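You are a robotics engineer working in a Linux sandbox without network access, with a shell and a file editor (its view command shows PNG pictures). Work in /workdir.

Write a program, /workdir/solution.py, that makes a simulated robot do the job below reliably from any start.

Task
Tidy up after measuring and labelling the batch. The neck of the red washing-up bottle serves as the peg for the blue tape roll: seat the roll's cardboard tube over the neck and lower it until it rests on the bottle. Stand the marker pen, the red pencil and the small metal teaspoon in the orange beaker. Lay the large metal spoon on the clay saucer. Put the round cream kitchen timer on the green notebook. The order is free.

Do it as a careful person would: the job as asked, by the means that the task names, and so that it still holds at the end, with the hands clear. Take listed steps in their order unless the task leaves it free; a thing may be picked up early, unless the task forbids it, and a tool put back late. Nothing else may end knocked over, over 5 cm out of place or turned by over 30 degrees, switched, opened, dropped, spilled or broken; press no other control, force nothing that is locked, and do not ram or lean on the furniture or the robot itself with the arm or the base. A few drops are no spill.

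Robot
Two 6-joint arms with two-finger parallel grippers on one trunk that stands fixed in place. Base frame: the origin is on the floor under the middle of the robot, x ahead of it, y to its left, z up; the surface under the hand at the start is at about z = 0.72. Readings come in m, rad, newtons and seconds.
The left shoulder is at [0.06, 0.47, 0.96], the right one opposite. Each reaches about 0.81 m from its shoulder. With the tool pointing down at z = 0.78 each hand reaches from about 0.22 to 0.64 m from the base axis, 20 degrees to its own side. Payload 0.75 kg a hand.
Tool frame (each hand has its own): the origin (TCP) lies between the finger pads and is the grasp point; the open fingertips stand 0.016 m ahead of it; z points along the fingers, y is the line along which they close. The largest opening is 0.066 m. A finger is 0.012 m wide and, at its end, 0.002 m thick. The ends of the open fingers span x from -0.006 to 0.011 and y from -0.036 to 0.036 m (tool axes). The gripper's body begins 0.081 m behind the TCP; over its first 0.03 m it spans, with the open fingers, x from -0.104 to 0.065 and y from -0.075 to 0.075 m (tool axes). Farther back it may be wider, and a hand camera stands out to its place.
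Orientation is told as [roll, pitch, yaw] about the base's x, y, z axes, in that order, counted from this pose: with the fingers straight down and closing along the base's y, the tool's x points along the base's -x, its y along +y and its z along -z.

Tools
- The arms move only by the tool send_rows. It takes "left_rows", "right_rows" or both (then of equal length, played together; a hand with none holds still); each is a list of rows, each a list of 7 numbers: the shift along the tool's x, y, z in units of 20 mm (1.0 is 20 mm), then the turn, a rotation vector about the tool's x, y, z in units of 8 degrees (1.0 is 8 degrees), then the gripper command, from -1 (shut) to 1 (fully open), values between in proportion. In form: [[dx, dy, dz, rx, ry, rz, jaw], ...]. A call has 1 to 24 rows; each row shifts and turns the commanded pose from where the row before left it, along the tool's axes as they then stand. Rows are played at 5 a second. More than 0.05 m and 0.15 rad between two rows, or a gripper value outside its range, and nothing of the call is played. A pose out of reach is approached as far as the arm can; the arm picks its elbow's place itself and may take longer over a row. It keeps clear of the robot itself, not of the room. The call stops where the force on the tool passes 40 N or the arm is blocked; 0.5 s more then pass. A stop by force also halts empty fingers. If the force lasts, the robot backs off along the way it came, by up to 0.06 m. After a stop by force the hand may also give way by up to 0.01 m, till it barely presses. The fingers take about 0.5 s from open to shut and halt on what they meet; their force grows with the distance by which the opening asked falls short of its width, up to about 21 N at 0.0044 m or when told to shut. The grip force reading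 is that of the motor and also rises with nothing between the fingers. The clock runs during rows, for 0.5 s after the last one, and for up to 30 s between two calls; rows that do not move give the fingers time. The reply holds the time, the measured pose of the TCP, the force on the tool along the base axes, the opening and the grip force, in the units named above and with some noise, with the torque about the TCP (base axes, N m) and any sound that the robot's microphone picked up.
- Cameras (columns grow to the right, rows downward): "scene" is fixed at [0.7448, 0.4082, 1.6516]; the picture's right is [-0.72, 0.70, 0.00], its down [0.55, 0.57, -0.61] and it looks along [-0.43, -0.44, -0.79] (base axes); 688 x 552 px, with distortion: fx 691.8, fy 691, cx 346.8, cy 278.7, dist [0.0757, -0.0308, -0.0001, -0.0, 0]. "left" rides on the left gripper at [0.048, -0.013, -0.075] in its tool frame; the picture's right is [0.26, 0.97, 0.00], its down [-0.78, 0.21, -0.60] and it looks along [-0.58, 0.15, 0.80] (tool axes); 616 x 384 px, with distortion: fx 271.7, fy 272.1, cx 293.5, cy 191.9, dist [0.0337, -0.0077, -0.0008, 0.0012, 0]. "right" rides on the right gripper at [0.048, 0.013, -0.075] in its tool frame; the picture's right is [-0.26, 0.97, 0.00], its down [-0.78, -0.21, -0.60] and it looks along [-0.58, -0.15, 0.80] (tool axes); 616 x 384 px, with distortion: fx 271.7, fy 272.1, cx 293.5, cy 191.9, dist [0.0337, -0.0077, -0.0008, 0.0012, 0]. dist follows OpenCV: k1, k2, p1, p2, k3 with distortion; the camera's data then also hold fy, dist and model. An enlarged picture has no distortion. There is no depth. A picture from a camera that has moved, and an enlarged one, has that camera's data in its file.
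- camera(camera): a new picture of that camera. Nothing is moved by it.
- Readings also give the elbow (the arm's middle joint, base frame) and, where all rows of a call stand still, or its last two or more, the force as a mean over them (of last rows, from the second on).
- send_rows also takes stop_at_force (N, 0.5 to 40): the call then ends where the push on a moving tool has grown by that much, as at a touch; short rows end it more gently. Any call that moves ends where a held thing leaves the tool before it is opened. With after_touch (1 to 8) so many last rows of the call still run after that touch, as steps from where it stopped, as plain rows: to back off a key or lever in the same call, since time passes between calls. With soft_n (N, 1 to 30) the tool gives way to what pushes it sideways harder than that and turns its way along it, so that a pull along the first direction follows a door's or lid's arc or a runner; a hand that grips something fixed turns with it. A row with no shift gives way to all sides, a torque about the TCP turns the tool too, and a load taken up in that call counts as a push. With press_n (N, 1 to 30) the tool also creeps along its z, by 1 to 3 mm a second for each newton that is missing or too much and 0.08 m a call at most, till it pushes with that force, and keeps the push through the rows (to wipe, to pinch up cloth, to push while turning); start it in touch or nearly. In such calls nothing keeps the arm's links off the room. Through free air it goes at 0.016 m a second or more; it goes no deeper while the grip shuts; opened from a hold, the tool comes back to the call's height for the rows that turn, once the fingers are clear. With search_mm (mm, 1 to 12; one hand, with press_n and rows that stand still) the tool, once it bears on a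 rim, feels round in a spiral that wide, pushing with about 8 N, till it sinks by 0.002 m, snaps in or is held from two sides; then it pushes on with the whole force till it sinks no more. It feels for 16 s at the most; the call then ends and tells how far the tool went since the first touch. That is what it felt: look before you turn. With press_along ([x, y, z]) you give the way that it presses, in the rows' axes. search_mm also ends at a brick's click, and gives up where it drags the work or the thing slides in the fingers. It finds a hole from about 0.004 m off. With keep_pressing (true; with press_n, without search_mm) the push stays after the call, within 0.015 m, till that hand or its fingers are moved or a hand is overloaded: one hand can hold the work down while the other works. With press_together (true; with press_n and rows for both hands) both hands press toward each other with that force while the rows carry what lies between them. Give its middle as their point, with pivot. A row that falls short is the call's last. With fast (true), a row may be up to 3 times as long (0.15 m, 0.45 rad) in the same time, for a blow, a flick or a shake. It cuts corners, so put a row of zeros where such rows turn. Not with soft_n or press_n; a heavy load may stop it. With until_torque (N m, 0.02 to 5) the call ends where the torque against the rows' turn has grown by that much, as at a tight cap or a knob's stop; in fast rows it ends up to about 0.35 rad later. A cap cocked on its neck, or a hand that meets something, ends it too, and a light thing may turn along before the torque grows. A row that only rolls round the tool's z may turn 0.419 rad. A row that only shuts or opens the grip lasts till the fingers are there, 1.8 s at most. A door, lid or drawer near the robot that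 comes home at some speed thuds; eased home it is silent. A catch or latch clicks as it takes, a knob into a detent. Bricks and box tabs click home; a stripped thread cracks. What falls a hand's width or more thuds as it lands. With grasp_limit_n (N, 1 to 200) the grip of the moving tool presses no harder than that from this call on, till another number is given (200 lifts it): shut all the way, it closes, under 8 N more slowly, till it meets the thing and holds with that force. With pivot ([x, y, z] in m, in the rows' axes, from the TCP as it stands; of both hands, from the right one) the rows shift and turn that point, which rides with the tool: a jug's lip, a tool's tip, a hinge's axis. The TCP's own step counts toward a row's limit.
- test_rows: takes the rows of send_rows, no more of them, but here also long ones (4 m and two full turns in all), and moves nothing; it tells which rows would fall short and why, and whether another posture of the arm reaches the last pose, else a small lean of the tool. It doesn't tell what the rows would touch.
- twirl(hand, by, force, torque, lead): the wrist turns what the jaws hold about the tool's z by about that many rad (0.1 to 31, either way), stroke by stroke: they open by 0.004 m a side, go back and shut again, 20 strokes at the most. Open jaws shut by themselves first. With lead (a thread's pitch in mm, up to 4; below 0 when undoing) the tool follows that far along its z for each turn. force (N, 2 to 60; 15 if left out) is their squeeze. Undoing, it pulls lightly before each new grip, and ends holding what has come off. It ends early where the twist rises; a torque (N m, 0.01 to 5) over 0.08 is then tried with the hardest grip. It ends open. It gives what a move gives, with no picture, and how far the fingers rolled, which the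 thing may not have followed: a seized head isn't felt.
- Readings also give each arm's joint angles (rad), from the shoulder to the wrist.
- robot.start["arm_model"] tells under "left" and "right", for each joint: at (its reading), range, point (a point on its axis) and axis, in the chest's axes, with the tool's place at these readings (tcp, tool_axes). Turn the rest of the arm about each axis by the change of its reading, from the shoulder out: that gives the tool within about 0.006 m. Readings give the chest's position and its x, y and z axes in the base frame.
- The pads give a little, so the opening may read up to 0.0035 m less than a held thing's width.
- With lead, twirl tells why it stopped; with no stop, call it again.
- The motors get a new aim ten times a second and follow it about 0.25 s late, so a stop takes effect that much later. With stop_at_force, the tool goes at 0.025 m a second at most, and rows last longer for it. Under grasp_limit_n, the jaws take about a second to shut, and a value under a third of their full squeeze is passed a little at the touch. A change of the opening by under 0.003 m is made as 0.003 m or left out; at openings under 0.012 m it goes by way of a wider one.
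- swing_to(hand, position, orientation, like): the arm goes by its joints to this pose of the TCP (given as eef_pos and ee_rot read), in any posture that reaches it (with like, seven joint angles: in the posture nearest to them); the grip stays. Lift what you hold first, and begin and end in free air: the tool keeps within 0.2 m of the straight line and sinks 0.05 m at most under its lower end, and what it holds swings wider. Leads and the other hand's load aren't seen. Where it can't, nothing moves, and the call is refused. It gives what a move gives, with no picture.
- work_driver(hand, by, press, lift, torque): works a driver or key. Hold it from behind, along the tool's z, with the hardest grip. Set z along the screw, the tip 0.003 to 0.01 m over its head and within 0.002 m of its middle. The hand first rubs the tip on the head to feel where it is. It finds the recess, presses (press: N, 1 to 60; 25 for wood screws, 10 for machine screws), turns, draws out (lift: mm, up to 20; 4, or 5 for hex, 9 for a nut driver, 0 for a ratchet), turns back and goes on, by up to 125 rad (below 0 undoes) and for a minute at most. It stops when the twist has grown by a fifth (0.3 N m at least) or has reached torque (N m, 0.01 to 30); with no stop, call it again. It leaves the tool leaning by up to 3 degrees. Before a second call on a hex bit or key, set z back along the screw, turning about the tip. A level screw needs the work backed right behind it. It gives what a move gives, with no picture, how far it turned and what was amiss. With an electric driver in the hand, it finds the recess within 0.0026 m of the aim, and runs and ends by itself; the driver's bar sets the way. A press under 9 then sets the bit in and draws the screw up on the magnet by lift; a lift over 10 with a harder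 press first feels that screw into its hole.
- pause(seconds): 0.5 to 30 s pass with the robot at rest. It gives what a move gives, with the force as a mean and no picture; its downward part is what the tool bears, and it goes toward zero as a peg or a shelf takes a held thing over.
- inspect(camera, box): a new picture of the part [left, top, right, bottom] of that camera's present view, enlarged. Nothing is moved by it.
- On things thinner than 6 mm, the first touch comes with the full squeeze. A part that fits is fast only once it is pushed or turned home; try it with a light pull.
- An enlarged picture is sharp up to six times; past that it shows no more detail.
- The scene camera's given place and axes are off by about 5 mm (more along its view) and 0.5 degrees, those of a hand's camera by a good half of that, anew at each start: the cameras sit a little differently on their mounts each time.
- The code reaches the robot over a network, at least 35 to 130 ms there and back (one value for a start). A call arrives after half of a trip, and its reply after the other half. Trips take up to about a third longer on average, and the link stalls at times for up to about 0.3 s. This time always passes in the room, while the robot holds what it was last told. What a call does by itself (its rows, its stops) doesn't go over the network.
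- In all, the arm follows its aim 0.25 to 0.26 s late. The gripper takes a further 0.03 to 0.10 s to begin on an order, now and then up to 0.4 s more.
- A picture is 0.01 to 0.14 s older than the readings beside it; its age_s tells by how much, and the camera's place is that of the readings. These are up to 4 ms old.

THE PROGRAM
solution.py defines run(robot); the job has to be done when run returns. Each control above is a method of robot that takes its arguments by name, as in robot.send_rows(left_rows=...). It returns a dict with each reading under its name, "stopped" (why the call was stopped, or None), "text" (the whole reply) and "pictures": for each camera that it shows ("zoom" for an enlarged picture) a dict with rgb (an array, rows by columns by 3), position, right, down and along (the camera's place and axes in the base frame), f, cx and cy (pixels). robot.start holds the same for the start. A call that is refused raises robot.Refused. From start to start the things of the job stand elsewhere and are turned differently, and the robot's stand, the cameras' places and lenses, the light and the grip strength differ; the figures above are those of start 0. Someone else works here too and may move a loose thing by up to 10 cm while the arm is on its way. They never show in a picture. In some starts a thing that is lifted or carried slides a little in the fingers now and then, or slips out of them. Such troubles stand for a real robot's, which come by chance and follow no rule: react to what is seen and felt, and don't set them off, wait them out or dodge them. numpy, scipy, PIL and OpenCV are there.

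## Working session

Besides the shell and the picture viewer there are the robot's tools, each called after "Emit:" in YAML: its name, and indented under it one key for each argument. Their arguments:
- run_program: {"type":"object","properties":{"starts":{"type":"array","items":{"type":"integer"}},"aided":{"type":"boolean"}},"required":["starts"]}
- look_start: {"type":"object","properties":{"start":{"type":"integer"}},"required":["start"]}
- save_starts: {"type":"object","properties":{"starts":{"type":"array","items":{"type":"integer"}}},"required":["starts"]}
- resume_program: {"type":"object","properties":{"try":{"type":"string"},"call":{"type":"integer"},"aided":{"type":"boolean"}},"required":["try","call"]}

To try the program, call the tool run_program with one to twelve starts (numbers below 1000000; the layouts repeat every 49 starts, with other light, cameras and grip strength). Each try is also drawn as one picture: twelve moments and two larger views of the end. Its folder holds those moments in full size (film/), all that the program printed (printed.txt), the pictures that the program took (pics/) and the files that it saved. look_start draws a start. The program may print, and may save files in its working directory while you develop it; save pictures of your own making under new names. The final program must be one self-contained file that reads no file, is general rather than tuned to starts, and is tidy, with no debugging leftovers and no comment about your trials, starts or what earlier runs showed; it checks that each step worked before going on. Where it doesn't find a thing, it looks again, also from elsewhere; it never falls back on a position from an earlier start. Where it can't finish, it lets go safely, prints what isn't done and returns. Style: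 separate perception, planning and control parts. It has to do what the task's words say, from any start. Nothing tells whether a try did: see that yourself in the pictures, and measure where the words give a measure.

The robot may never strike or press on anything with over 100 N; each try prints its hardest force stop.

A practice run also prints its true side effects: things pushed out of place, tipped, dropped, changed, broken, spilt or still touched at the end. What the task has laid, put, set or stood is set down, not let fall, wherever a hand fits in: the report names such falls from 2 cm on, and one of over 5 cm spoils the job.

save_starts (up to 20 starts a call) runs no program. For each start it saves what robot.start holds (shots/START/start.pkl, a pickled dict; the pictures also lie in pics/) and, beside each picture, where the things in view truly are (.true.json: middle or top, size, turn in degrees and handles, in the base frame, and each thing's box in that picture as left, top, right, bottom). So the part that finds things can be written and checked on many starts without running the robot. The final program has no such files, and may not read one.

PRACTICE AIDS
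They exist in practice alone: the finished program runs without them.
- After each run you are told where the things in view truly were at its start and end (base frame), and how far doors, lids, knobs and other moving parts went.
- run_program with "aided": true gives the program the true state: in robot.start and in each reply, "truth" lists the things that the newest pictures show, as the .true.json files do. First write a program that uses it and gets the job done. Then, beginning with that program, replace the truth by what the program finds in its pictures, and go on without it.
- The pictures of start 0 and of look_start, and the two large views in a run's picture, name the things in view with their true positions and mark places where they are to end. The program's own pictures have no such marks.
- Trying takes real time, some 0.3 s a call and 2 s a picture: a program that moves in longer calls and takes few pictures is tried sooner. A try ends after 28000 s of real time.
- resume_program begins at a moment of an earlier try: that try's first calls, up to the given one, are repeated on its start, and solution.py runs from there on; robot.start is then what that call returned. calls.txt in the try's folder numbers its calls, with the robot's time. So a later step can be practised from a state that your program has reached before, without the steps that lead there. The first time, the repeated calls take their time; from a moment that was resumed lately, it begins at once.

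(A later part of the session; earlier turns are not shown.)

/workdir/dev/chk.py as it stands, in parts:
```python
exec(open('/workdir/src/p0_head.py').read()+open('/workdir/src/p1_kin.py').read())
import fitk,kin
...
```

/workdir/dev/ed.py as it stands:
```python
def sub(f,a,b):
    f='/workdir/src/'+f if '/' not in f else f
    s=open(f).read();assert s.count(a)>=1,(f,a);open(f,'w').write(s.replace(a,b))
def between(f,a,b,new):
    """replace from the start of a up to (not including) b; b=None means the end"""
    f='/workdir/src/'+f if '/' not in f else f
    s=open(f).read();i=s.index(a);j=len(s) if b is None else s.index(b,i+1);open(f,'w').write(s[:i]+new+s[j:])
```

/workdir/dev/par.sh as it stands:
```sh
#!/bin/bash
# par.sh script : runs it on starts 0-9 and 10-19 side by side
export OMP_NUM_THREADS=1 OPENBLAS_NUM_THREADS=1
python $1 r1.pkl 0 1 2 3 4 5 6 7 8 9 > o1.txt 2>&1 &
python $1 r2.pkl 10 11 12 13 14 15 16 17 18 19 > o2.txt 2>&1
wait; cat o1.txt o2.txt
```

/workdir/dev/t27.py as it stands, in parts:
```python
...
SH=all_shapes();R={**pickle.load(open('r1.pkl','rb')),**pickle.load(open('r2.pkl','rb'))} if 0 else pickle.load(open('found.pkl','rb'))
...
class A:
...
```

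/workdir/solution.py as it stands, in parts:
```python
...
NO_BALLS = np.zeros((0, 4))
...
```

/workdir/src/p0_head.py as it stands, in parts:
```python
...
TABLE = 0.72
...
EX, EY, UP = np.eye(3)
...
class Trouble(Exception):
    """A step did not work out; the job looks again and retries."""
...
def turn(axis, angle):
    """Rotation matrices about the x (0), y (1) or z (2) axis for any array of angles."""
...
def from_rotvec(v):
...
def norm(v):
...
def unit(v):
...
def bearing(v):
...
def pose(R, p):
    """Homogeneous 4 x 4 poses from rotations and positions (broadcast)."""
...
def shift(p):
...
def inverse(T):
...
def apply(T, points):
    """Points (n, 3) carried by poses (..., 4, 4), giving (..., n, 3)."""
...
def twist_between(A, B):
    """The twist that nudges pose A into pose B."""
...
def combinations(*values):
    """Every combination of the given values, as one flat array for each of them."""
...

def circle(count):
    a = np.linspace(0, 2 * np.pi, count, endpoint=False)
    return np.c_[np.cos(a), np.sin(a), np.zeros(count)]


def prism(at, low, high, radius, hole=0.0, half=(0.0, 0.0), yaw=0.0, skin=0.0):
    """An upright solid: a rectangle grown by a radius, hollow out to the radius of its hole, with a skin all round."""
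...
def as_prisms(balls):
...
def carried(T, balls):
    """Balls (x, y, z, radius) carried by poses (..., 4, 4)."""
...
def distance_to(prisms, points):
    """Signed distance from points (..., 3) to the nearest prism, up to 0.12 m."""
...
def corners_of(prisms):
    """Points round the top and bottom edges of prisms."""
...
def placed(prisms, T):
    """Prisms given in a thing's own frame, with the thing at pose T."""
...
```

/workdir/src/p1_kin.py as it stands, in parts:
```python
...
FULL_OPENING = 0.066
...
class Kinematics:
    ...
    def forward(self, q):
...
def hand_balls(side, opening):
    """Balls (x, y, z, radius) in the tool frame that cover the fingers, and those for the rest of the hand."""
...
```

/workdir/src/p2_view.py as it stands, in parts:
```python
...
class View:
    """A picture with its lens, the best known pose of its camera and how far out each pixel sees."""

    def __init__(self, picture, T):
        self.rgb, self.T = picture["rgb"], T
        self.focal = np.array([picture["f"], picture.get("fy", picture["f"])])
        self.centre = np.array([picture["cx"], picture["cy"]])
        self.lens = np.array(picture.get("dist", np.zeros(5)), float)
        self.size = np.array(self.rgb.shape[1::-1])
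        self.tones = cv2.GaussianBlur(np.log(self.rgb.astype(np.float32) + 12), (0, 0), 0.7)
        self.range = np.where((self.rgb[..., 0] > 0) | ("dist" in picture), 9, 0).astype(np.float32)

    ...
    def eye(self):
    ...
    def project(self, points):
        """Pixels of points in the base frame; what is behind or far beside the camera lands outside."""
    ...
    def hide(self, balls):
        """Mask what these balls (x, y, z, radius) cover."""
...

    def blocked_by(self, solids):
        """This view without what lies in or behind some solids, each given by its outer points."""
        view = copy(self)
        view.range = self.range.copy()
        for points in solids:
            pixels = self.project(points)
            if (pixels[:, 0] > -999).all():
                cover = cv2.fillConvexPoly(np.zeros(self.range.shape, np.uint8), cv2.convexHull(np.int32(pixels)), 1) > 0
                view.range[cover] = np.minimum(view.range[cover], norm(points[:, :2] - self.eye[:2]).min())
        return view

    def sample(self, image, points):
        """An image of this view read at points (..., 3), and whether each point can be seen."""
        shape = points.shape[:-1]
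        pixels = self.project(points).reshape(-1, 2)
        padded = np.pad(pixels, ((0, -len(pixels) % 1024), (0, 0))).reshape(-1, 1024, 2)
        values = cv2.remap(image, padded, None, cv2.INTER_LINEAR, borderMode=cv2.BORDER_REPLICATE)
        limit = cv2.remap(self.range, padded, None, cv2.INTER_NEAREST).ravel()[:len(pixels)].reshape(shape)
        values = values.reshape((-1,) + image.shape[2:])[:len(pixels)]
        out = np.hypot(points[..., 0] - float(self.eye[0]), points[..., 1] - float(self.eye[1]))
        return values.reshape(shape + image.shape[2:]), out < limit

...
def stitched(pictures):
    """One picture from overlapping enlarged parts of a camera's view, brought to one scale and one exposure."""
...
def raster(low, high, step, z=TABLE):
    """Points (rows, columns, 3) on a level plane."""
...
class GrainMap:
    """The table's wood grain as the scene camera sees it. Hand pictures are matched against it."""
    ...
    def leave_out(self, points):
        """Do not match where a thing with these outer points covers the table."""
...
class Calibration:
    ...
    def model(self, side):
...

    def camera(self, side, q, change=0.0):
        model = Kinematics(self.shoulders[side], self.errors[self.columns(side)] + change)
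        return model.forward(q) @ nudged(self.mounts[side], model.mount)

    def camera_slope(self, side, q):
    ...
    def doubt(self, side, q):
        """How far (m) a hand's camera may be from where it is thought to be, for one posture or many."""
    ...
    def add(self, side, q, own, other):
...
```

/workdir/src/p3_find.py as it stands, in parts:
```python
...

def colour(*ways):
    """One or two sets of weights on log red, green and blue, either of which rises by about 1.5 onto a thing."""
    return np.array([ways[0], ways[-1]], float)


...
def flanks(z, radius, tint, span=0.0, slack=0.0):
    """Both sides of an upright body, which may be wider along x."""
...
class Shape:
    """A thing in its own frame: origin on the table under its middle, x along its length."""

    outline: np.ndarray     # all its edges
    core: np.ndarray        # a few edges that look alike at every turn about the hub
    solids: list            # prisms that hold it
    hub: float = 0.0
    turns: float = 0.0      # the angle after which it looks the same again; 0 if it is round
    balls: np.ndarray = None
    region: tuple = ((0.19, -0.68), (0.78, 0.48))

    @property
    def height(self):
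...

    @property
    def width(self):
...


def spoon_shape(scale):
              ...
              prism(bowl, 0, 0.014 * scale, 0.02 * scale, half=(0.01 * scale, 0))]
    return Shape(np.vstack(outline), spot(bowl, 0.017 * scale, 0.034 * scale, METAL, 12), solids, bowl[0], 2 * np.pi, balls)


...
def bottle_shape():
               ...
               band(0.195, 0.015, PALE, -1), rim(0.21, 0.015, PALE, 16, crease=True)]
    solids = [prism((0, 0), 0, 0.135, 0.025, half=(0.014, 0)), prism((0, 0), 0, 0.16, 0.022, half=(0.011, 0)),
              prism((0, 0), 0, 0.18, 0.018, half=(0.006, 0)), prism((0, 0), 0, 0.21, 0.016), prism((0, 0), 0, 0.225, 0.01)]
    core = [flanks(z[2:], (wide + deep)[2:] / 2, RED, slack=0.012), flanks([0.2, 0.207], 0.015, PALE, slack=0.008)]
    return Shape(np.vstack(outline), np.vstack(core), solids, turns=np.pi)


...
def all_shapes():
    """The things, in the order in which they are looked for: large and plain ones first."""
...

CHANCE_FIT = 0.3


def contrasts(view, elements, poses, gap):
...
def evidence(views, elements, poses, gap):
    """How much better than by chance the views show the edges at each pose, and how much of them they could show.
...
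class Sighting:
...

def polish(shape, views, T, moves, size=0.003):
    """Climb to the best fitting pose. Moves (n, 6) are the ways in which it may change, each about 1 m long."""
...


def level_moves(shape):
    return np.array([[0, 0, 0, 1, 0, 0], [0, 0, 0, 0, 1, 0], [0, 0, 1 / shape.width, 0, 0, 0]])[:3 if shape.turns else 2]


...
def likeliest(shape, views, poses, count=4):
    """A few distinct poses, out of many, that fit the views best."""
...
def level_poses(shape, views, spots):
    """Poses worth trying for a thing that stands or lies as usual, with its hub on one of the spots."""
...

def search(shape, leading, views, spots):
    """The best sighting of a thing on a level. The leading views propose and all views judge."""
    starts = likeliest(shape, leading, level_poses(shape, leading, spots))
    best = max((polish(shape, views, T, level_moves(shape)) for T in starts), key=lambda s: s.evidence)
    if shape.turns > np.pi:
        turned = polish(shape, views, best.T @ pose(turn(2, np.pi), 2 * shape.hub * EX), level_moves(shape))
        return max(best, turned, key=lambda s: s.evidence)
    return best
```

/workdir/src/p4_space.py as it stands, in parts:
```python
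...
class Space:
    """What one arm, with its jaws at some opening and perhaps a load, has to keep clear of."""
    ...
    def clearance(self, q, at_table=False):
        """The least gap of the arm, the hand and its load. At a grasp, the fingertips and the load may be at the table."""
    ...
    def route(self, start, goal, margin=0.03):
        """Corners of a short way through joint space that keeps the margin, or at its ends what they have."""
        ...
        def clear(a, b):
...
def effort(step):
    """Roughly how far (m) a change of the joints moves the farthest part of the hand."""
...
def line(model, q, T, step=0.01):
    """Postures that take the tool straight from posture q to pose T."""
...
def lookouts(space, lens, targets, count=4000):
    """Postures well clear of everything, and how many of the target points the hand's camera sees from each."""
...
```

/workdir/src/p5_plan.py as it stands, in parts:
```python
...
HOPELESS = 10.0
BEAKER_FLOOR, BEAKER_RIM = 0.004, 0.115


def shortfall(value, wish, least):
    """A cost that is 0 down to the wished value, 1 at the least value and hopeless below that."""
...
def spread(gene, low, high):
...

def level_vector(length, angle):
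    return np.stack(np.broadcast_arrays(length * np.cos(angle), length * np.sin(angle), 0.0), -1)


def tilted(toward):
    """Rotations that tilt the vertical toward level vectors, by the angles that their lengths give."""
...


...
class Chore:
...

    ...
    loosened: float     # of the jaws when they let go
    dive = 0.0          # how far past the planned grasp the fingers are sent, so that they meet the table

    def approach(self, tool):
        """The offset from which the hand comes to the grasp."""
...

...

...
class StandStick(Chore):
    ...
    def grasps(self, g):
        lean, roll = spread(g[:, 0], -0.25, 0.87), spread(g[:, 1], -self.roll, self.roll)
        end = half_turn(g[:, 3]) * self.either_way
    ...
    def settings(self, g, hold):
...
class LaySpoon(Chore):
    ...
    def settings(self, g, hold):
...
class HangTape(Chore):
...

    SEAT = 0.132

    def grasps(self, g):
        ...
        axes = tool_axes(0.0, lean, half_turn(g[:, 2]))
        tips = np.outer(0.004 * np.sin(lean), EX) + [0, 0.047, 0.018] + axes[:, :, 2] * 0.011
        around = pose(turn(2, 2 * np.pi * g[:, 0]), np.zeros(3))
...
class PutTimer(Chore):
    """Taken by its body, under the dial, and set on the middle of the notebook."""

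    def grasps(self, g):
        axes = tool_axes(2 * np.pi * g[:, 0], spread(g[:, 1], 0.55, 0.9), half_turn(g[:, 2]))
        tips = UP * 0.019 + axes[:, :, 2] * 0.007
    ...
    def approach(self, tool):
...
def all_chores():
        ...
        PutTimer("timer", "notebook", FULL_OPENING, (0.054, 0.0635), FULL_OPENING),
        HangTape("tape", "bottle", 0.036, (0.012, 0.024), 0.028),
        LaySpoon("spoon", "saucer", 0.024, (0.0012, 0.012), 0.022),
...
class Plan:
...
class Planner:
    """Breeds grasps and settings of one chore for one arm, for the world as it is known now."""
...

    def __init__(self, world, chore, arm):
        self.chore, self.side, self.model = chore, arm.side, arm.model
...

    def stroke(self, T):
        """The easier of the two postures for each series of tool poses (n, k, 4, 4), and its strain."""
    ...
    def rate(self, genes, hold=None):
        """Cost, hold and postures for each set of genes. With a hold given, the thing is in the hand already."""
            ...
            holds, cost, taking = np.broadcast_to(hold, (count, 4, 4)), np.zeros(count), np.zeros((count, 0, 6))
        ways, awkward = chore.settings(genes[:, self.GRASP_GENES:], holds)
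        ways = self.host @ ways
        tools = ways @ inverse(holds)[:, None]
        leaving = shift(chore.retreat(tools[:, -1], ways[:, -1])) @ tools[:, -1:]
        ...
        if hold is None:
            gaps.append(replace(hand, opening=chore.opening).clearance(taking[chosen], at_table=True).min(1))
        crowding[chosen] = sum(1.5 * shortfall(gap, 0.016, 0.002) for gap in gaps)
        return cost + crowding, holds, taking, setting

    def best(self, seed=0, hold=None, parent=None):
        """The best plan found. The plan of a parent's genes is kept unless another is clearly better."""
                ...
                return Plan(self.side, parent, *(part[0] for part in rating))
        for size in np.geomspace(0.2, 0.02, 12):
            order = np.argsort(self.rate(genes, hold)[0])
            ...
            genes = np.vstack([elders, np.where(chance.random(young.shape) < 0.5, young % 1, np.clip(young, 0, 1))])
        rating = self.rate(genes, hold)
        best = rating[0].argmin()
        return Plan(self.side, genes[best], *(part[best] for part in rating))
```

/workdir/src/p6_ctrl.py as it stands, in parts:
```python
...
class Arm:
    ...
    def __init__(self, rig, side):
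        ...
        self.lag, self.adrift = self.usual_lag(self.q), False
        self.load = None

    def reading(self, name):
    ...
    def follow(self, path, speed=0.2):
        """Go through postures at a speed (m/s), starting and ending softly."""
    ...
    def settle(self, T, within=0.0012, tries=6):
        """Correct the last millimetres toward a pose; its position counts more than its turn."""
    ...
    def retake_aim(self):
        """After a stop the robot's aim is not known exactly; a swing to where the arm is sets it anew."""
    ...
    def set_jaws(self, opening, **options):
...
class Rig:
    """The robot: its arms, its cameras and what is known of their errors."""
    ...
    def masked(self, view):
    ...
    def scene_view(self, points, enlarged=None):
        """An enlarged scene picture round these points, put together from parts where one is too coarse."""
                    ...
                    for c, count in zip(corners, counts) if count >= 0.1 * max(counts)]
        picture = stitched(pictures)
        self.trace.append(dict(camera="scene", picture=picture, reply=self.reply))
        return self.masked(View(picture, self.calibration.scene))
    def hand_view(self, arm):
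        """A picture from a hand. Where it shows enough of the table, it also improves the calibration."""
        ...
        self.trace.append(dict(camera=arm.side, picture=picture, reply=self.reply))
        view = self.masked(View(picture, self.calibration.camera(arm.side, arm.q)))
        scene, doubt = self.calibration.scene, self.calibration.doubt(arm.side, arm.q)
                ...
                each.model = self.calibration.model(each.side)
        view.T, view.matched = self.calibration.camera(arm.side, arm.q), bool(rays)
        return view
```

```bash
cd /workdir/dev; python - <<'E'
from ed import *
import re
# --- views
between('p2_view.py','    def blocked_by','    def sample','''    def cover(self, points):
        """The pixels within the outline of a convex solid, given by its outer points."""
        pixels, cover = self.project(points), np.zeros(self.range.shape, np.uint8)
        if (pixels[:, 0] > -999).all():
            cv2.fillConvexPoly(cover, cv2.convexHull(np.int32(pixels)), 1)
        return cover

    def blocked_by(self, solids, mouth=None):
        """This view without what lies in or behind some solids, save what shows through a mouth."""
        view = copy(self)
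        view.range = self.range.copy()
        for points in solids:
            cover = self.cover(points) if mouth is None else self.cover(points) & ~self.cover(mouth)
            left, top, width, height = cv2.boundingRect(cover)
            part = np.s_[top:top + height, left:left + width]
            np.minimum(view.range[part], norm(points[:, :2] - self.eye[:2]).min(), out=view.range[part], where=cover[part] > 0)
        return view

''')
sub('p2_view.py','''    def __init__(self, picture, T):
        self.rgb, self.T = picture["rgb"], T
''','''    def __init__(self, picture, T, source=("scene", None)):
        self.rgb, self.T, self.source = picture["rgb"], T, source
''')
sub('p2_view.py','''    def camera(self, side, q, change=0.0):
''','''    def camera(self, side, q, change=0.0):
        if side == "scene":
            return self.scene
''')
# --- polish with anchor
between('p3_find.py','def polish(','def level_moves','''def displacement(shape, A, B):
    """How far the ends of a thing are apart between poses, on average."""
    ends = np.array([EX, -EX, EY, -EY])[:2 if shape.turns else 4] * shape.width
    return norm(apply(A, ends) - apply(B, ends)).mean(-1)


def polish(shape, views, T, moves, size=0.003):
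    """Climb to the best fitting pose near T. Moves (n, 6) are the ways in which it may change, each about 1 m long."""
    steps = np.array([np.zeros(len(moves)), *np.eye(len(moves)), *-np.eye(len(moves)),
                      *np.random.default_rng(0).normal(0, 0.8, (8 * len(moves), len(moves)))]) @ moves
    start = T
    for scale in size * 0.5 ** np.arange(int(np.log2(size / 0.0003)) + 1):
        for _ in range(6):
            poses = T @ pose(from_rotvec(steps[:, :3] * scale), steps[:, 3:] * scale)
            total, shown = evidence(views, shape.outline, poses, max(scale, 0.0012))
            best = np.argmax(total - RELUCTANCE * displacement(shape, poses, start))
            T = poses[best]
            if best == 0:
                break
    return Sighting(T, total[best], shown[best])


def free_moves(shape):
    """Shifts and turns in all ways."""
    return np.diag(np.r_[np.full(3, 1 / shape.width), np.ones(3)])


''')
sub('p3_find.py','CHANCE_FIT = 0.3\n','CHANCE_FIT = 0.3\nRELUCTANCE = 2.0        # evidence that it takes to believe in a shift of 1 m\n')
between('p3_find.py','    solids = [prism((0, 0), 0, 0.135, 0.025','    core = [flanks(z[2:]','''    solids = [prism((0, 0), 0, top, deep[k], half=(wide[k] - deep[k], 0)) for k, top in enumerate(z[5:], 4)]
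    solids += [prism((0, 0), 0, 0.21, 0.0155), prism((0, 0), 0, 0.225, 0.01)]
''')
sub('p3_find.py','''def search(shape, leading, views, spots):
    """The best sighting of a thing on a level. The leading views propose and all views judge."""
    starts = likeliest(shape, leading, level_poses(shape, leading, spots))
    best = max((polish(shape, views, T, level_moves(shape)) for T in starts), key=lambda s: s.evidence)
    if shape.turns > np.pi:
        turned = polish(shape, views, best.T @ pose(turn(2, np.pi), 2 * shape.hub * EX), level_moves(shape))
        return max(best, turned, key=lambda s: s.evidence)
    return best
''','''def strongest(sightings):
    return max(sightings, key=lambda sighting: sighting.evidence)


def search(shape, leading, views, spots):
    """The best sighting of a thing on a level. The leading views propose and all views judge."""
    starts = likeliest(shape, leading, level_poses(shape, leading, spots))
    best = strongest(polish(shape, views, T, level_moves(shape)) for T in starts)
    if shape.turns > np.pi:
        return strongest([best, polish(shape, views, best.T @ pose(turn(2, np.pi), 2 * shape.hub * EX), level_moves(shape))])
    return best


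def search_in_hand(shape, views, tool, hold):
    """The best sighting of a held thing, which may have slid or swung between the pads."""
    pads = shift([0.0025, 0, 0.012])
    swing, across, along = combinations(np.arange(-0.9, 0.9, 0.03), np.arange(-0.009, 0.01, 0.003), np.arange(-0.03, 0.031, 0.003))
    lengthwise = unit(hold[:3, 0] * [1, 0, 1]) if shape.turns else EX
    slides = np.outer(along, lengthwise) + np.outer(across, np.cross(EY, lengthwise))
    poses = tool @ pads @ pose(turn(1, swing), np.zeros(3)) @ shift(slides) @ inverse(pads) @ hold
    axes, centre = hold[:3, :3], (inverse(hold) @ pads)[:3, 3]
    moves = np.vstack([np.c_[np.zeros((3, 3)), axes * [[1], [0.5], [1]]], np.r_[axes[1], np.cross(centre, axes[1])] / (2 * shape.width)])
    kept = polish(shape, views, tool @ hold, moves)
    other = strongest(polish(shape, views, T, moves) for T in likeliest(shape, views, poses, 3))
    return other if other.fit > max(kept.fit + 0.08, 0.5) else kept


def search_in_beaker(shape, views, beaker, expected):
    """The best sighting of a stick that leans in the beaker, with the same end down as expected."""
    radius, half_length = shape.balls[:, 3].min(), np.abs(shape.balls[:, 0]).max() + shape.balls[0, 3]
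    rolls = np.arange(0, 6.2, 0.7) if shape.rolls else [0.0]
    top, turned, out, roll = combinations(np.arange(0, 6.28, 0.07), np.arange(-2.4, 2.5, 0.3), [0.5, 1.0], rolls)
    feet = -level_vector(out * (0.0325 - shape.balls[-1, 3]), top + turned) + UP * (BEAKER_FLOOR + 0.002)
    along = unit(level_vector(0.0405 - 1.1 * radius, top) + UP * BEAKER_RIM - feet)
    x = along * np.sign(expected[2, 0])
    y = unit(np.cross(UP, x) + 1e-6)
    axes = np.stack([x, y, np.cross(x, y)], -1) @ turn(0, roll)
    poses = beaker @ pose(axes, feet + along * half_length) @ shift(-UP * radius)
    return strongest(polish(shape, views, T, free_moves(shape), 0.0015) for T in likeliest(shape, views, poses, 3))
''')
sub('p3_find.py','    balls: np.ndarray = None\n','    balls: np.ndarray = None\n    rolls: bool = False     # whether it looks different when rolled about its length\n')
sub('p3_find.py','solids, bowl[0], 2 * np.pi, balls)','solids, bowl[0], 2 * np.pi, balls, rolls=True)')
sub('p3_find.py','''def colour(*ways):''','''BEAKER_FLOOR, BEAKER_RIM = 0.004, 0.115


def colour(*ways):''')
sub('p5_plan.py','BEAKER_FLOOR, BEAKER_RIM = 0.004, 0.115\n','')
between('p5_plan.py','def level_vector','def tilted','')
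sub('p0_head.py','def circle(count):','''def level_vector(length, angle):
    return np.stack(np.broadcast_arrays(length * np.cos(angle), length * np.sin(angle), 0.0), -1)


def circle(count):''')
sub('p0_head.py','''    a = np.linspace(0, 2 * np.pi, count, endpoint=False)
    return np.c_[np.cos(a), np.sin(a), np.zeros(count)]''','''    return level_vector(1.0, np.linspace(0, 2 * np.pi, count, endpoint=False))''')
# --- planner
sub('p5_plan.py','spread(g[:, 0], -0.25, 0.87)','spread(g[:, 0], -0.6, 0.87)')
sub('p5_plan.py','[0, 0.047, 0.018] + axes[:, :, 2] * 0.011','[0, 0.047, 0.02] + axes[:, :, 2] * 0.011')
sub('p5_plan.py','(0.012, 0.024), 0.028)','(0.012, 0.022), 0.024)')
between('p5_plan.py','    def __init__(self, world, chore, arm):','    def stroke','''    def __init__(self, world, chore, arm, goal=None):
        """With a goal, the thing is to be laid there on the table instead of on its host."""
        self.chore, self.side, self.model, self.goal = chore, arm.side, arm.model, goal
        self.thing, self.host = world.poses[chore.thing], world.poses.get(chore.host)
        self.load = world.shapes[chore.thing].balls
        self.around = world.obstacles(arm.side, without=[chore.thing])
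        self.beside_host = world.obstacles(arm.side, without=[chore.thing, chore.host]) if goal is None else self.around

    def ways(self, genes, holds):
        if self.goal is None:
            ways, cost = self.chore.settings(genes[:, self.GRASP_GENES:], holds)
            return self.host @ ways, cost
        turned = pose(turn(2, 2 * np.pi * genes[:, -1:] * self.chore.round), np.outer([0.05, 0.025, 0.001], UP))
        return self.goal @ turned, 0.0

''')
sub('p5_plan.py','''        ways, awkward = chore.settings(genes[:, self.GRASP_GENES:], holds)
        ways = self.host @ ways
''','''        ways, awkward = self.ways(genes, holds)
''')
sub('p5_plan.py','''    dive = 0.0          # how far past the planned grasp the fingers are sent, so that they meet the table
''','''    dive = 0.0          # how far past the planned grasp the fingers are sent, so that they meet the table
    round = False
''')
sub('p5_plan.py','    SEAT = 0.132\n','    SEAT, round = 0.132, True\n')
sub('p5_plan.py','''set on the middle of the notebook."""
''','''set on the middle of the notebook."""

    round = True
''')
sub('p5_plan.py','''            gaps.append(replace(hand, opening=chore.opening).clearance(taking[chosen], at_table=True).min(1))
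''','''            gaps.append(np.minimum(replace(hand, opening=chore.opening).clearance(taking[chosen, 1:], at_table=True).min(1),
                                   replace(hand, opening=FULL_OPENING).clearance(taking[chosen, 0]) - 0.005))
''')
between('p5_plan.py','    def best(self','        for size in','''    def plan(self, genes, hold=None):
        return Plan(self.side, genes, *(part[0] for part in self.rate(genes[None], hold)))

    def best(self, hold=None, seed=0):
        chance = np.random.default_rng(seed)
        genes = chance.random((3000, self.GENES))
''')
between('p5_plan.py','        rating = self.rate(genes, hold)\n        best',None,'''        return self.plan(genes[self.rate(genes, hold)[0].argmin()], hold)


def cheapest(planners, hold=None, good=3.0):
    """The best plan of some planners, which try again while it is not good. None if all are hopeless."""
    plans = []
    for seed in range(3):
        plans += [planner.best(hold, seed) for planner in planners]
        best = min(plans, key=lambda plan: plan.cost)
        if best.cost < good:
            break
    return best if best.cost < HOPELESS else None


def free_places(world, name, count):
    """Poses on the middle of the table, within reach of both arms, where a thing has room."""
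    chance = np.random.default_rng(0)
    poses = pose(turn(2, chance.uniform(-np.pi, np.pi, 400)), chance.uniform([0.34, -0.25, TABLE], [0.52, 0.25, TABLE], (400, 3)))
    balls = carried(poses, world.shapes[name].balls)
    room = (distance_to(world.obstacles("left", without=[name]), balls[..., :3]) - balls[..., 3]).min(1)
    return poses[np.argsort(-np.minimum(room, 0.04) + 0.02 * np.abs(poses[:, 1, 3]))[:count]]
''')
# --- control
s=open('../src/p6_ctrl.py').read()
s=re.sub(r'.*trace.*\n','',s);open('../src/p6_ctrl.py','w').write(s)
sub('p6_ctrl.py','        self.load = None\n','')
sub('p6_ctrl.py','''        picture = stitched(pictures)
        return self.masked(View(picture, self.calibration.scene))''','''        return self.masked(View(stitched(pictures), self.calibration.scene))''')
sub('p6_ctrl.py','View(picture, self.calibration.camera(arm.side, arm.q)))','View(picture, self.calibration.camera(arm.side, arm.q), (arm.side, arm.q)))')
sub('p6_ctrl.py','''        view.T, view.matched = self.calibration.camera(arm.side, arm.q), bool(rays)
        return view''','''        return view

    def aligned(self, views):
        """The views, with their cameras where the newest calibration puts them."""
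        for view in views:
            view.T = self.calibration.camera(*view.source)
        return views''')
E
cat > ../src/p3_world.py <<'E'


# ======================================================================================
# Perception: the state of the table
# ======================================================================================

BYSTANDERS = ("vinegar", "basin")
FAR_SIDE = prism((0.95, 0), TABLE, 0.95, 0.01, half=(0.2, 1.0))


class World:
    """Where each thing is thought to be. A doubted one was not seen there at the last look."""

    SURE, LIKELY, POSSIBLE = 0.62, 0.52, 0.42

    def __init__(self):
        self.shapes = all_shapes()
        self.things = [name for name in self.shapes if name not in BYSTANDERS]
        self.poses, self.hosts, self.doubted = {}, {}, set()
        self.unexplored = {name for name, shape in self.shapes.items() if shape.height > 0.1}

    def solids(self, name):
        shape, T = self.shapes[name], self.poses[name]
        return placed(shape.solids, T) if T[2, 2] > 0.995 or shape.balls is None else as_prisms(carried(T, shape.balls))

    def obstacles(self, side, without=()):
        """All that an arm must not touch: also the other arm at rest, and wherever a tall thing may stand unseen."""
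        prisms = [FAR_SIDE, prism((0.04, -0.47 if side == "left" else 0.47), 1.0, 1.35, 0.09, half=(0.17, 0))]
        for name in self.unexplored - set(self.poses):
            shape = self.shapes[name]
            low, high = np.array(shape.region)
            prisms.append(prism((low + high) / 2, TABLE, TABLE + shape.height, shape.width, half=(high - low) / 2))
        return prisms + [solid for name in self.poses if name not in without for solid in self.solids(name)]

    def unobscured(self, name, views, under=None):
        """The views without what other things hide. The thing under it hides nothing, and nor do its fellows there."""
        open_to = {name, under} | {guest for guest, host in self.hosts.items() if host == under} | self.doubted
        solids = [corners_of(self.solids(other)) for other in self.poses if other not in open_to]
        views = [view.blocked_by(solids) for view in views]
        if under == "beaker":
            mouth = apply(self.poses[under], circle(24) * 0.041 + UP * BEAKER_RIM)
            views = [view.blocked_by([corners_of(self.solids(under))], mouth) for view in views]
        return views

    def believe(self, name, T):
        """Take a new pose for a thing; what rests on it goes along."""
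        for guest in [guest for guest, host in self.hosts.items() if host == name]:
            self.poses[guest] = T @ inverse(self.poses[name]) @ self.poses[guest]
        self.poses[name] = T
        self.doubted.discard(name)

    def track(self, name, views):
        """See whether a thing on the table is still in its place, or else near it."""
        shape, T = self.shapes[name], self.poses[name]
        if evidence(views, shape.outline, T[None], 0.002)[1][0] < 0.25:
            return
        views = self.unobscured(name, views)
        best = polish(shape, views, T, level_moves(shape))
        if best.shown < 0.25:
            return
        if best.fit < self.SURE:
            hub = apply(T, shape.hub * EX[None])[0]
            other = search(shape, views, views, raster(hub[:2] - 0.13, hub[:2] + 0.13, 0.004, T[2, 3]).reshape(-1, 3))
            if other.fit > max(best.fit + 0.08, self.LIKELY):
                best = other
        if best.fit > self.POSSIBLE:
            self.believe(name, best.T)
        else:
            self.doubted.add(name)

    def find(self, name, views):
        """Search the whole table for a thing; the first view leads, and if that will not do, all of them."""
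        shape, views = self.shapes[name], self.unobscured(name, views)
        spots = raster(*shape.region, 0.008 if name in BYSTANDERS else 0.004).reshape(-1, 3)
        best = search(shape, views[:1], views, spots)
        if len(views) > 1 and (best.fit < self.SURE or name in BYSTANDERS):
            best = strongest([best, search(shape, views, views, spots)])
        if best.fit > self.LIKELY:
            self.hosts.pop(name, None)
            self.believe(name, best.T)

    def confirm(self, name, views):
        """See whether a thing rests on its host as it was set down."""
        shape, T, host = self.shapes[name], self.poses[name], self.hosts[name]
        views = self.unobscured(name, views, host)
        if host == "beaker":
            best = search_in_beaker(shape, views, self.poses[host], T)
        else:
            best = polish(shape, views, T, free_moves(shape), 0.006)
        if best.fit > self.POSSIBLE:
            self.believe(name, best.T)
        else:
            self.doubted.add(name)

    def glance(self, views, held=None):
        for name in self.things:
            if name in self.poses and name not in self.hosts and name != held:
                self.track(name, views)

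    def survey(self, views, names):
        for name in names:
            if name in self.hosts:
                self.confirm(name, views)
            elif name in self.poses:
                self.track(name, views)
            if not self.knows(name):
                self.find(name, views)

    def knows(self, name):
        return name in self.poses and name not in self.doubted

    def done(self, chore):
        return self.hosts.get(chore.thing) == chore.host
E
cat > ../src/p7_job.py <<'E'


# ======================================================================================
# The job
# ======================================================================================

PARK = np.array([0, -0.9, 2.2, 0, 1.6, 0])


class Worker:
    """Looks, plans and moves, one chore and one arm at a time, and checks each step."""

    def __init__(self, robot):
        self.rig, self.world, self.chores = Rig(robot), World(), all_chores()
        self.arms = list(self.rig.arms.values())
        self.held, self.hold, self.taken_from = None, None, None

    # ---------------------------------------------------------------- moving

    def space(self, arm, extra=()):
        load = carried(self.hold, self.world.shapes[self.held].balls) if self.held else NO_BALLS
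        return Space(arm.side, arm.model, self.world.obstacles(arm.side, [self.held]) + list(extra), arm.opening, load)

    def go(self, arm, q, extra=()):
        arm.follow(self.space(arm, extra).route(arm.q, q))

    def slide(self, arm, poses, speed):
        """Take the tool straight from pose to pose."""
        path = [arm.q]
        for T in poses:
            path += list(line(arm.model, path[-1], T))
        arm.follow(path[1:], speed)

    def park(self, arm):
        if effort(arm.q - PARK) > 0.05:
            other = next(each for each in self.arms if each is not arm)
            self.go(arm, PARK, as_prisms(other.balls()[::2]))
        if arm.adrift:
            arm.retake_aim()
        if arm.jaw < 1 and not self.held:
            arm.set_jaws(FULL_OPENING)

    # ---------------------------------------------------------------- looking

    def table_view(self):
        area = raster((0.17, -0.62), (0.78, 0.45), 0.02).reshape(-1, 3)
        return self.rig.scene_view(np.vstack([area, area[area[:, 0] > 0.45] + UP * 0.22]), 3)

    def tour(self, arm, targets, count, calibrating):
        """Hand pictures from postures that see much of the targets or, while calibrating, teach most about the arm."""
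        postures, seen = lookouts(self.space(arm), self.rig.lenses[arm.side], targets)
        views = []
        for k in range(count):
            worth = np.log(np.minimum(seen, 200) + 1) * (1.2 if k < 3 else 0.7) - 0.25 * effort(postures - arm.q)
            if calibrating:
                worth += np.log(self.rig.calibration.doubt(arm.side, postures))
            if not len(worth) or not seen[worth.argmax()]:
                break
            q = postures[worth.argmax()]
            apart = effort(postures - q) > 0.12
            postures, seen = postures[apart], seen[apart]
            try:
                self.go(arm, q)
                views.append(self.rig.hand_view(arm))
            except Trouble as trouble:
                print(trouble)
        self.park(arm)
        return views

    def explore(self):
        """Find everything, and learn where the hands truly are."""
        rig, world = self.rig, self.world
        for arm in self.arms:
            self.park(arm)
        view = self.table_view()
        world.survey([view], world.things)
        rig.grain = GrainMap(view)
        for name in world.poses:
            rig.grain.leave_out(corners_of(world.solids(name)))
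        grain = rig.grain.points[::25, ::25][rig.grain.seen[::25, ::25]]
        views = [view for arm in self.arms for view in self.tour(arm, grain, 8, calibrating=True)]
        world.poses.clear()
        world.survey(rig.aligned([self.table_view()] + views), world.shapes)

    def look(self, arm, name):
        """Look closely round a thing with both cameras, and at what the hand holds."""
        world = self.world
        if self.held:
            world.poses[self.held] = arm.pose @ self.hold
        centre = world.poses[name][:3, 3]
        around = np.vstack([centre + circle(12) * 0.15, corners_of(world.solids(name)), arm.pose[:3, 3]])
        views = self.rig.aligned([self.rig.hand_view(arm), self.rig.scene_view(around)])
        if self.held:
            sighting = search_in_hand(world.shapes[self.held], views, arm.pose, self.hold)
            if sighting.fit > world.POSSIBLE:
                self.hold = inverse(arm.pose) @ sighting.T
            world.poses[self.held] = arm.pose @ self.hold
        world.glance(views, self.held)
        if not world.knows(name):
            raise Trouble(f"the {name} is not where it was")

    def has_moved(self, arm, name, by):
        before = self.world.poses[name]
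        self.look(arm, name)
        return displacement(self.world.shapes[name], before, self.world.poses[name]) > by

    # ---------------------------------------------------------------- taking and setting down

    def replan(self, chore, arm, plan, goal):
        """The plan as it fits the newest look, or a new one if it has become much worse."""
        planner = Planner(self.world, chore, arm, goal)
        kept = planner.plan(plan.genes, self.hold)
        if kept.cost < min(plan.cost + 2, HOPELESS):
            return replace(kept, cost=plan.cost)
        plan = cheapest([planner], self.hold)
        if plan is None:
            raise Trouble(f"the {arm.side} arm has no way to move the {chore.thing}")
        return plan

    def take(self, chore, arm, plan, goal):
        world = self.world
        for _ in range(6):
            self.go(arm, plan.taking[0])
            moved = self.has_moved(arm, chore.thing, 0.006)
            plan = self.replan(chore, arm, plan, goal)
            if moved or effort(plan.taking[0] - arm.q) > 0.04:
                continue
            hover = arm.model.forward(plan.taking[0])
            arm.set_jaws(chore.opening)
            self.close_in(chore, arm, plan, 0.028)
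            if not self.has_moved(arm, chore.thing, 0.004):
                break
            self.slide(arm, [hover], 0.1)
            arm.set_jaws(FULL_OPENING)
            plan = self.replan(chore, arm, plan, goal)
        else:
            raise Trouble(f"the {chore.thing} does not stay in place")
        self.close_in(chore, arm, plan, 0.008)
        self.close_in(chore, arm, plan, -chore.dive)
        arm.set_jaws(0)
        self.check_grip(chore, arm)
        self.taken_from = world.poses[chore.thing]
        hold = inverse(arm.pose) @ self.taken_from
        self.held, self.hold = chore.thing, pose(plan.hold[:3, :3], np.where(EY, plan.hold[:3, 3], hold[:3, 3]))
        self.slide(arm, [shift(UP * 0.05) @ arm.pose], 0.1)
        self.check_grip(chore, arm)
        return plan

    def close_in(self, chore, arm, plan, short):
        """Bring the tool to its grasp, but for a distance short of it."""
        grasp = self.world.poses[chore.thing] @ inverse(plan.hold)
        T = shift(unit(chore.approach(grasp)) * short) @ grasp
        self.slide(arm, [T], 0.06)
        if short >= 0:
            arm.settle(T)

    @staticmethod
    def check_grip(chore, arm):
        if not chore.widths[0] < arm.opening < chore.widths[1]:
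            raise Trouble(f"the {chore.thing} is not in the grip")

    def set_down(self, chore, arm, plan, goal):
        watched = chore.host if goal is None else chore.thing
        for _ in range(6):
            self.go(arm, plan.setting[0])
            self.check_grip(chore, arm)
            moved = self.has_moved(arm, watched, 0.006) and goal is None
            plan = self.replan(chore, arm, plan, goal)
            if moved or effort(plan.setting[0] - arm.q) > 0.04:
                continue
            way = arm.model.forward(plan.setting[:-3])
            self.slide(arm, way[:1], 0.06)
            arm.settle(way[0], 0.002)
            self.slide(arm, way[1:], 0.08)
            arm.settle(way[-1], 0.002, 3)
            self.check_grip(chore, arm)
            if not (self.has_moved(arm, watched, 0.008) and goal is None):
                break
            self.slide(arm, way[::-1], 0.08)
            plan = self.replan(chore, arm, plan, goal)
        else:
            raise Trouble(f"the {watched} does not stay in place")
        final, *retreat = arm.model.forward(Planner(self.world, chore, arm, goal).plan(plan.genes, self.hold).setting[-3:])
        self.slide(arm, [final], 0.04)
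        arm.settle(final, 0.0015, 2)
        self.check_grip(chore, arm)
        self.world.poses[chore.thing] = arm.pose @ self.hold if goal is None else goal
        if goal is None:
            self.world.hosts[chore.thing] = chore.host
        self.held = self.hold = None
        arm.set_jaws(chore.loosened)
        self.slide(arm, retreat, 0.06)

    # ---------------------------------------------------------------- the whole

    def carry_out(self, chore):
        plan = cheapest([Planner(self.world, chore, arm) for arm in self.arms])
        if plan is None:
            raise Trouble(f"no arm has a way to move the {chore.thing}")
        arm = self.rig.arms[plan.side]
        try:
            plan = self.take(chore, arm, plan, None)
            self.set_down(chore, arm, plan, None)
        except Trouble as trouble:
            print(trouble)
            self.held = self.hold = None
            arm.set_jaws(chore.loosened)
            self.slide(arm, [shift(UP * 0.05) @ arm.pose], 0.06)
        self.park(arm)

    def work(self):
        self.explore()
        for chore in self.chores * 2:
            if not self.world.done(chore) and self.world.knows(chore.thing) and self.world.knows(chore.host):
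                try:
                    self.carry_out(chore)
                except Trouble as trouble:
                    print(trouble)
                self.world.survey([self.table_view()], self.world.things)


def run(robot):
    worker = Worker(robot)
    worker.work()
    for chore in worker.chores:
        if not worker.world.done(chore):
            print(f"not done: the {chore.thing} is not on the {chore.host}")
E
cat > debug.py <<'E'


# ---------------- development hooks (not part of the final program)
import pickle,time,traceback
LOG=open('log.txt','w');DUMP=[];T0=time.time()
def log(*a): print('%4.0f'%(time.time()-T0),*a,file=LOG,flush=True)
NAMES={'bottle':'washing-up liquid','beaker':'orange beaker','timer':'kitchen timer','tape':'masking tape','saucer':'plant saucer','notebook':'notebook','marker':'marker pen','pencil':'pencil','spoon':'spoon','teaspoon':'teaspoon'}
def mm(v): return ','.join('%.1f'%(x*1000) for x in np.ravel(v))
class Spy:
    def __init__(s,r): s.r=r;s.start=r.start;s.Refused=r.Refused;s.n=0;s.truth={t['name']:t for t in r.start.get('truth',[])}
    def __getattr__(s,name):
        def f(**k):
            out=getattr(s.r,name)(**k);s.n+=1
            for t in out.get('truth',[]) or []: s.truth[t['name']]=t
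            if out.get('stopped') or 'icrophone' in out.get('text',''): log('   call',s.n,name,'STOPPED',out.get('stopped'),[l[:150] for l in out['text'].split('\n') if 'icrophone' in l or 'sound' in l])
            return out
        return f
def wrap_method(cls,name,after):
    old=getattr(cls,name)
    def new(self,*a,**k):
        before=dict(getattr(self,'poses',{}))
        try: r=old(self,*a,**k)
        except Exception as e: log('   !',name,type(e).__name__,e);raise
        after(self,r,before,*a,**k);return r
    setattr(cls,name,new)
LAST=[None]
_polish=polish
def polish(*a,**k):
    s=_polish(*a,**k)
    if LAST[0] is None or s.evidence>LAST[0].evidence: LAST[0]=s
    return s
def seen(kind):
    def after(w,r,before,name,views):
        s,LAST[0]=LAST[0],None
        if s is None: return
        d=displacement(w.shapes[name],before[name],w.poses[name]) if name in before else 9
        if kind!='track' or d>0.002 or s.fit<0.55 or name==FOCUS[0]:
            log('  ',kind,name,'fit %.2f shown %.1f'%(s.fit,s.shown),'at',mm(s.T[:3,3]-UP*TABLE),'yaw %.0f'%np.degrees(bearing(s.T[:3,0])),'moved %.1f'%(d*1000) if d<9 else '','DOUBT' if not w.knows(name) else '')
    return after
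FOCUS=[None]
for kind in ('track','find','confirm'): wrap_method(World,kind,seen(kind))
_sih=search_in_hand
def search_in_hand(shape,views,tool,hold):
    s=_sih(shape,views,tool,hold);LAST[0]=None;tw=twist_between(hold,inverse(tool)@s.T)
    log('   in hand fit %.2f shown %.1f'%(s.fit,s.shown),'shift',mm(tw[3:]),'swing %.1f'%np.degrees(tw[1]));return s
def pack(v):
    g=min(1,255/np.percentile(v.rgb[::4,::4],99.9))
    return dict(rgb=cv2.imencode('.jpg',np.clip(np.where(v.rgb>0,np.maximum(v.rgb*g,3),0),0,255).astype(np.uint8),[cv2.IMWRITE_JPEG_QUALITY,97,cv2.IMWRITE_JPEG_SAMPLING_FACTOR,cv2.IMWRITE_JPEG_SAMPLING_FACTOR_444])[1],T=v.T,focal=v.focal,centre=v.centre,lens=v.lens,source=v.source,mask=cv2.imencode('.png',(v.range>0).astype(np.uint8))[1])
def dumping(name):
    old=getattr(World,name)
    def new(w,views,*a):
        W=WORKER[0]
        DUMP.append(dict(kind=name,call=W.rig.robot.n,views=[pack(v) for v in views],poses=dict(w.poses),hosts=dict(w.hosts),doubted=set(w.doubted),held=W.held,hold=W.hold,truth=dict(W.rig.robot.truth),tools={a.side:a.pose for a in W.arms},focus=FOCUS[0]))
        log(' #%d'%(len(DUMP)-1),name,'call',W.rig.robot.n);old(w,views,*a);DUMP[-1]['after']=dict(w.poses)
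    setattr(World,name,new)
dumping('glance');dumping('survey')
_cheapest=cheapest
def cheapest(planners,*a,**k):
    p=_cheapest(planners,*a,**k);FOCUS[0]=planners[0].chore.thing
    log('PLAN',planners[0].chore.thing,*((p.side,'%.1f'%p.cost,np.round(p.genes[:5],2)) if p else ['none']));return p
def moved(kind):
    def after(w,r,b,chore,arm,*a):
        t=w.rig.robot.truth.get(NAMES[chore.thing],{})
        log('  ',kind,a[-1] if kind=='close_in' else '','call',w.rig.robot.n,'tcp',mm(arm.pose[:3,3]-UP*TABLE),'F',arm.reading('contact_force'),'w',mm(arm.opening),*(['miss',mm((inverse(arm.pose)@w.world.poses[chore.thing]@inverse(a[0].hold))[:3,3])] if kind=='close_in' else [t.get('centre'),t.get('tilt')]))
    return after
for kind in ('close_in','take','set_down'): wrap_method(Worker,kind,moved(kind))
wrap_method(Arm,'set_jaws',lambda a,r,b,o,**k: log('   jaws',mm(o),'->',mm(a.opening),'F',a.reading('contact_force'),'z',mm(a.pose[2,3]-TABLE)))
WORKER=[None];_init=Worker.__init__
def __init__(s,robot): WORKER[0]=s;_init(s,robot)
Worker.__init__=__init__
_run=run
def run(robot):
    try: _run(Spy(robot))
    except Exception: log(traceback.format_exc());raise
    finally: pickle.dump(DUMP,open('dump.pkl','wb'));log('end, calls',WORKER[0].rig.robot.n)
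E
cd ..; ./build.sh dev/debug.py; cd dev; ./par.sh t27.py | cut -c1-110
```

```text
1870 solution.py
 0 tim 99.0/ 0.2  tap 22.1/21.3! spo  0.0/48.6  tea 93.4/ 0.1  mar  3.6/ 1.3  pen  3.7/ 0.7  10s
 1 tim 97.6/ 0.2  tap 20.9/68.5! spo  0.3/87.6  tea 45.9/ 0.2  mar  1.3/ 1.4  pen  0.8/ 0.5  9s
 2 tim 65.6/ 0.2  tap 20.9/23.1! spo  1.4/99.0  tea 48.0/ 2.0  mar  0.4/ 0.3  pen  0.3/ 0.3  10s
 3 tim 99.0/ 0.2  tap 20.9/24.2! spo  0.2/49.0  tea 74.3/ 0.1  mar  5.4/ 2.1  pen  1.9/ 0.3  9s
 4 tim 99.0/ 0.2  tap 21.1/48.1! spo  0.2/74.7  tea 75.4/ 0.4  mar  2.1/ 1.5  pen 45.0/ 0.3  9s
 5 tim 99.0/ 0.2  tap 21.2/50.5! spo  0.1/99.0  tea  0.1/ 0.1  mar  2.2/ 2.4  pen  0.4/ 0.5  9s
 6 tim 99.0/ 0.2  tap 20.8/48.4! spo  0.4/49.3  tea 87.2/ 0.1  mar  2.5/ 2.1  pen  0.7/ 0.9  9s
 7 tim 99.0/ 0.2  tap 20.9/47.6! spo  0.1/72.6  tea 89.0/ 1.4  mar  2.2/ 2.7  pen 47.1/ 0.3  9s
 8 tim 99.0/ 0.2  tap 20.9/60.9! spo  0.0/87.1  tea 70.8/ 1.7  mar  2.2/ 2.4  pen  0.4/ 0.3  9s
 9 tim 99.0/ 0.2  tap 20.8/71.7! spo  0.0/99.0  tea 48.8/ 0.9  mar  0.6/15.4  pen 17.9/ 1.4  9s
10 tim 99.0/ 0.2  tap 20.9/47.7! spo  0.3/49.3  tea 77.7/ 0.1  mar  3.4/ 2.2  pen 47.3/ 0.5  10s
11 tim 99.0/ 0.2  tap 20.9/63.3! spo  0.3/81.6  tea 37.4/ 0.1  mar  1.8/ 1.8  pen  0.7/ 0.5  10s
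12 tim 93.7/ 0.2  tap 20.9/64.9! spo  0.3/99.0  tea  0.7/ 0.5  mar  2.4/ 1.8  pen  0.9/ 1.2  10s
13 tim 99.0/ 0.3  tap 20.8/21.3! spo  0.3/51.5  tea 77.5/15.1! mar  3.6/ 1.3  pen 17.2/ 0.3  10s
14 tim 99.0/ 0.2  tap 20.9/21.8! spo  0.0/86.4  tea 14.6/ 0.1  mar  4.4/ 1.4  pen  3.3/ 0.6  10s
15 tim 99.0/ 0.3  tap 21.2/23.4! spo  0.5/49.4  tea 91.2/ 2.1  mar 17.7/ 0.5  pen 87.9/ 0.6  9s
16 tim 99.0/ 0.2  tap 20.9/54.2! spo  0.0/89.3  tea 76.9/ 0.1  mar  2.5/ 2.3  pen  1.5/ 0.3  9s
17 tim 72.3/ 0.2  tap 20.9/60.9! spo  0.0/92.6  tea 25.4/17.4! mar  0.5/15.8  pen  1.0/ 3.4  9s
18 tim 99.0/ 0.2  tap 20.9/21.0! spo  0.4/51.6  tea 99.0/ 0.2  mar 58.4/ 1.4  pen 99.0/ 0.6  10s
19 tim 99.0/ 0.2  tap 21.0/21.3! spo  0.4/76.9  tea 99.0/ 2.6  mar 42.3/ 1.3  pen 74.4/ 0.4  9s
```

```bash
cd /workdir/dev; python t28.py 2 tape | sed -n '1p;13p'; cat >> t28.py <<'E'
p=ps[0];P=Planner(w,c,A(p.side));f,b=hand_balls(p.side,c.loosened);B=carried(inverse(w.poses[c.host])@P.model.forward(p.setting[-3]),np.vstack([f,b]))
g=distance_to(SH[c.host].solids,B[:,:3])-B[:,3]
for i in np.argsort(g)[:6]: print(i,B[i]*1000,g[i]*1000)
E
python t28.py 2 tape | tail -6; python t28.py 13 teaspoon | tail -19
```

```text
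left 20.870179379480664 [0.656 0.061 0.83  0.    0.744 0.395 0.135 0.606 0.235 0.588 0.052 0.197 0.489]
take [40.731 35.888 27.801 37.498] set [43.871 17.344  7.681  2.956  1.425  5.611 33.763] load [39.91  23.478 14.452  4.294  0.087  5.802 -9.682]
27 [  4.789  26.161 180.727   8.14 ] 1.4248122951388345
33 [ 14.514  25.65  191.578  10.52 ] 1.4424584913253768
28 [ 11.27   28.329 173.182   8.14 ] 1.8243766880035386
21 [ -4.241  26.635 170.651   5.93 ] 2.2054733556509016
15 [-11.882  27.037 162.125   4.06 ] 2.3398675905168065
22 [  1.081  28.416 164.454   5.93 ] 2.7209706452488898
[[0.652 0.747 1.322 0.048 1.111 3.09 ]
 [0.652 0.802 1.329 0.05  1.049 3.087]
 [0.652 0.862 1.326 0.052 0.992 3.083]
 [0.652 0.765 1.325 0.049 1.09  3.089]]
[[ 0.702  0.504  1.62   0.796 -0.41   2.45 ]
 [ 0.701  0.55   1.626  0.746 -0.429  2.51 ]
 [ 0.7    0.599  1.625  0.703 -0.448  2.562]
 [ 0.699  0.652  1.619  0.667 -0.464  2.606]
 [ 0.698  0.707  1.606  0.638 -0.479  2.644]
 [ 0.697  0.765  1.588  0.613 -0.491  2.676]
 [ 0.697  0.697  1.595  0.687 -0.443  2.594]
 [ 0.697  0.621  1.59   0.811 -0.384  2.458]]
take [36.488 16.512 13.666 28.599] set [78.    78.    64.328 55.623 38.903 13.183 41.782 62.144] load [38.889 23.561 20.311 16.825 12.565  9.978 11.585 17.585]
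8 [ 46.264   9.204 131.87    2.53 ] 14.634871096611022
2 [ 38.981   8.873 131.858   1.34 ] 15.518078539371489
11 [ 40.927 -16.818 133.057   2.53 ] 15.52911213159561
17 [ 49.369 -20.884 133.277   4.06 ] 16.58719423651695
5 [ 34.361 -13.655 132.886   1.34 ] 16.660762909650803
14 [ 55.627   9.63  131.884   4.06 ] 16.920786532163618
```

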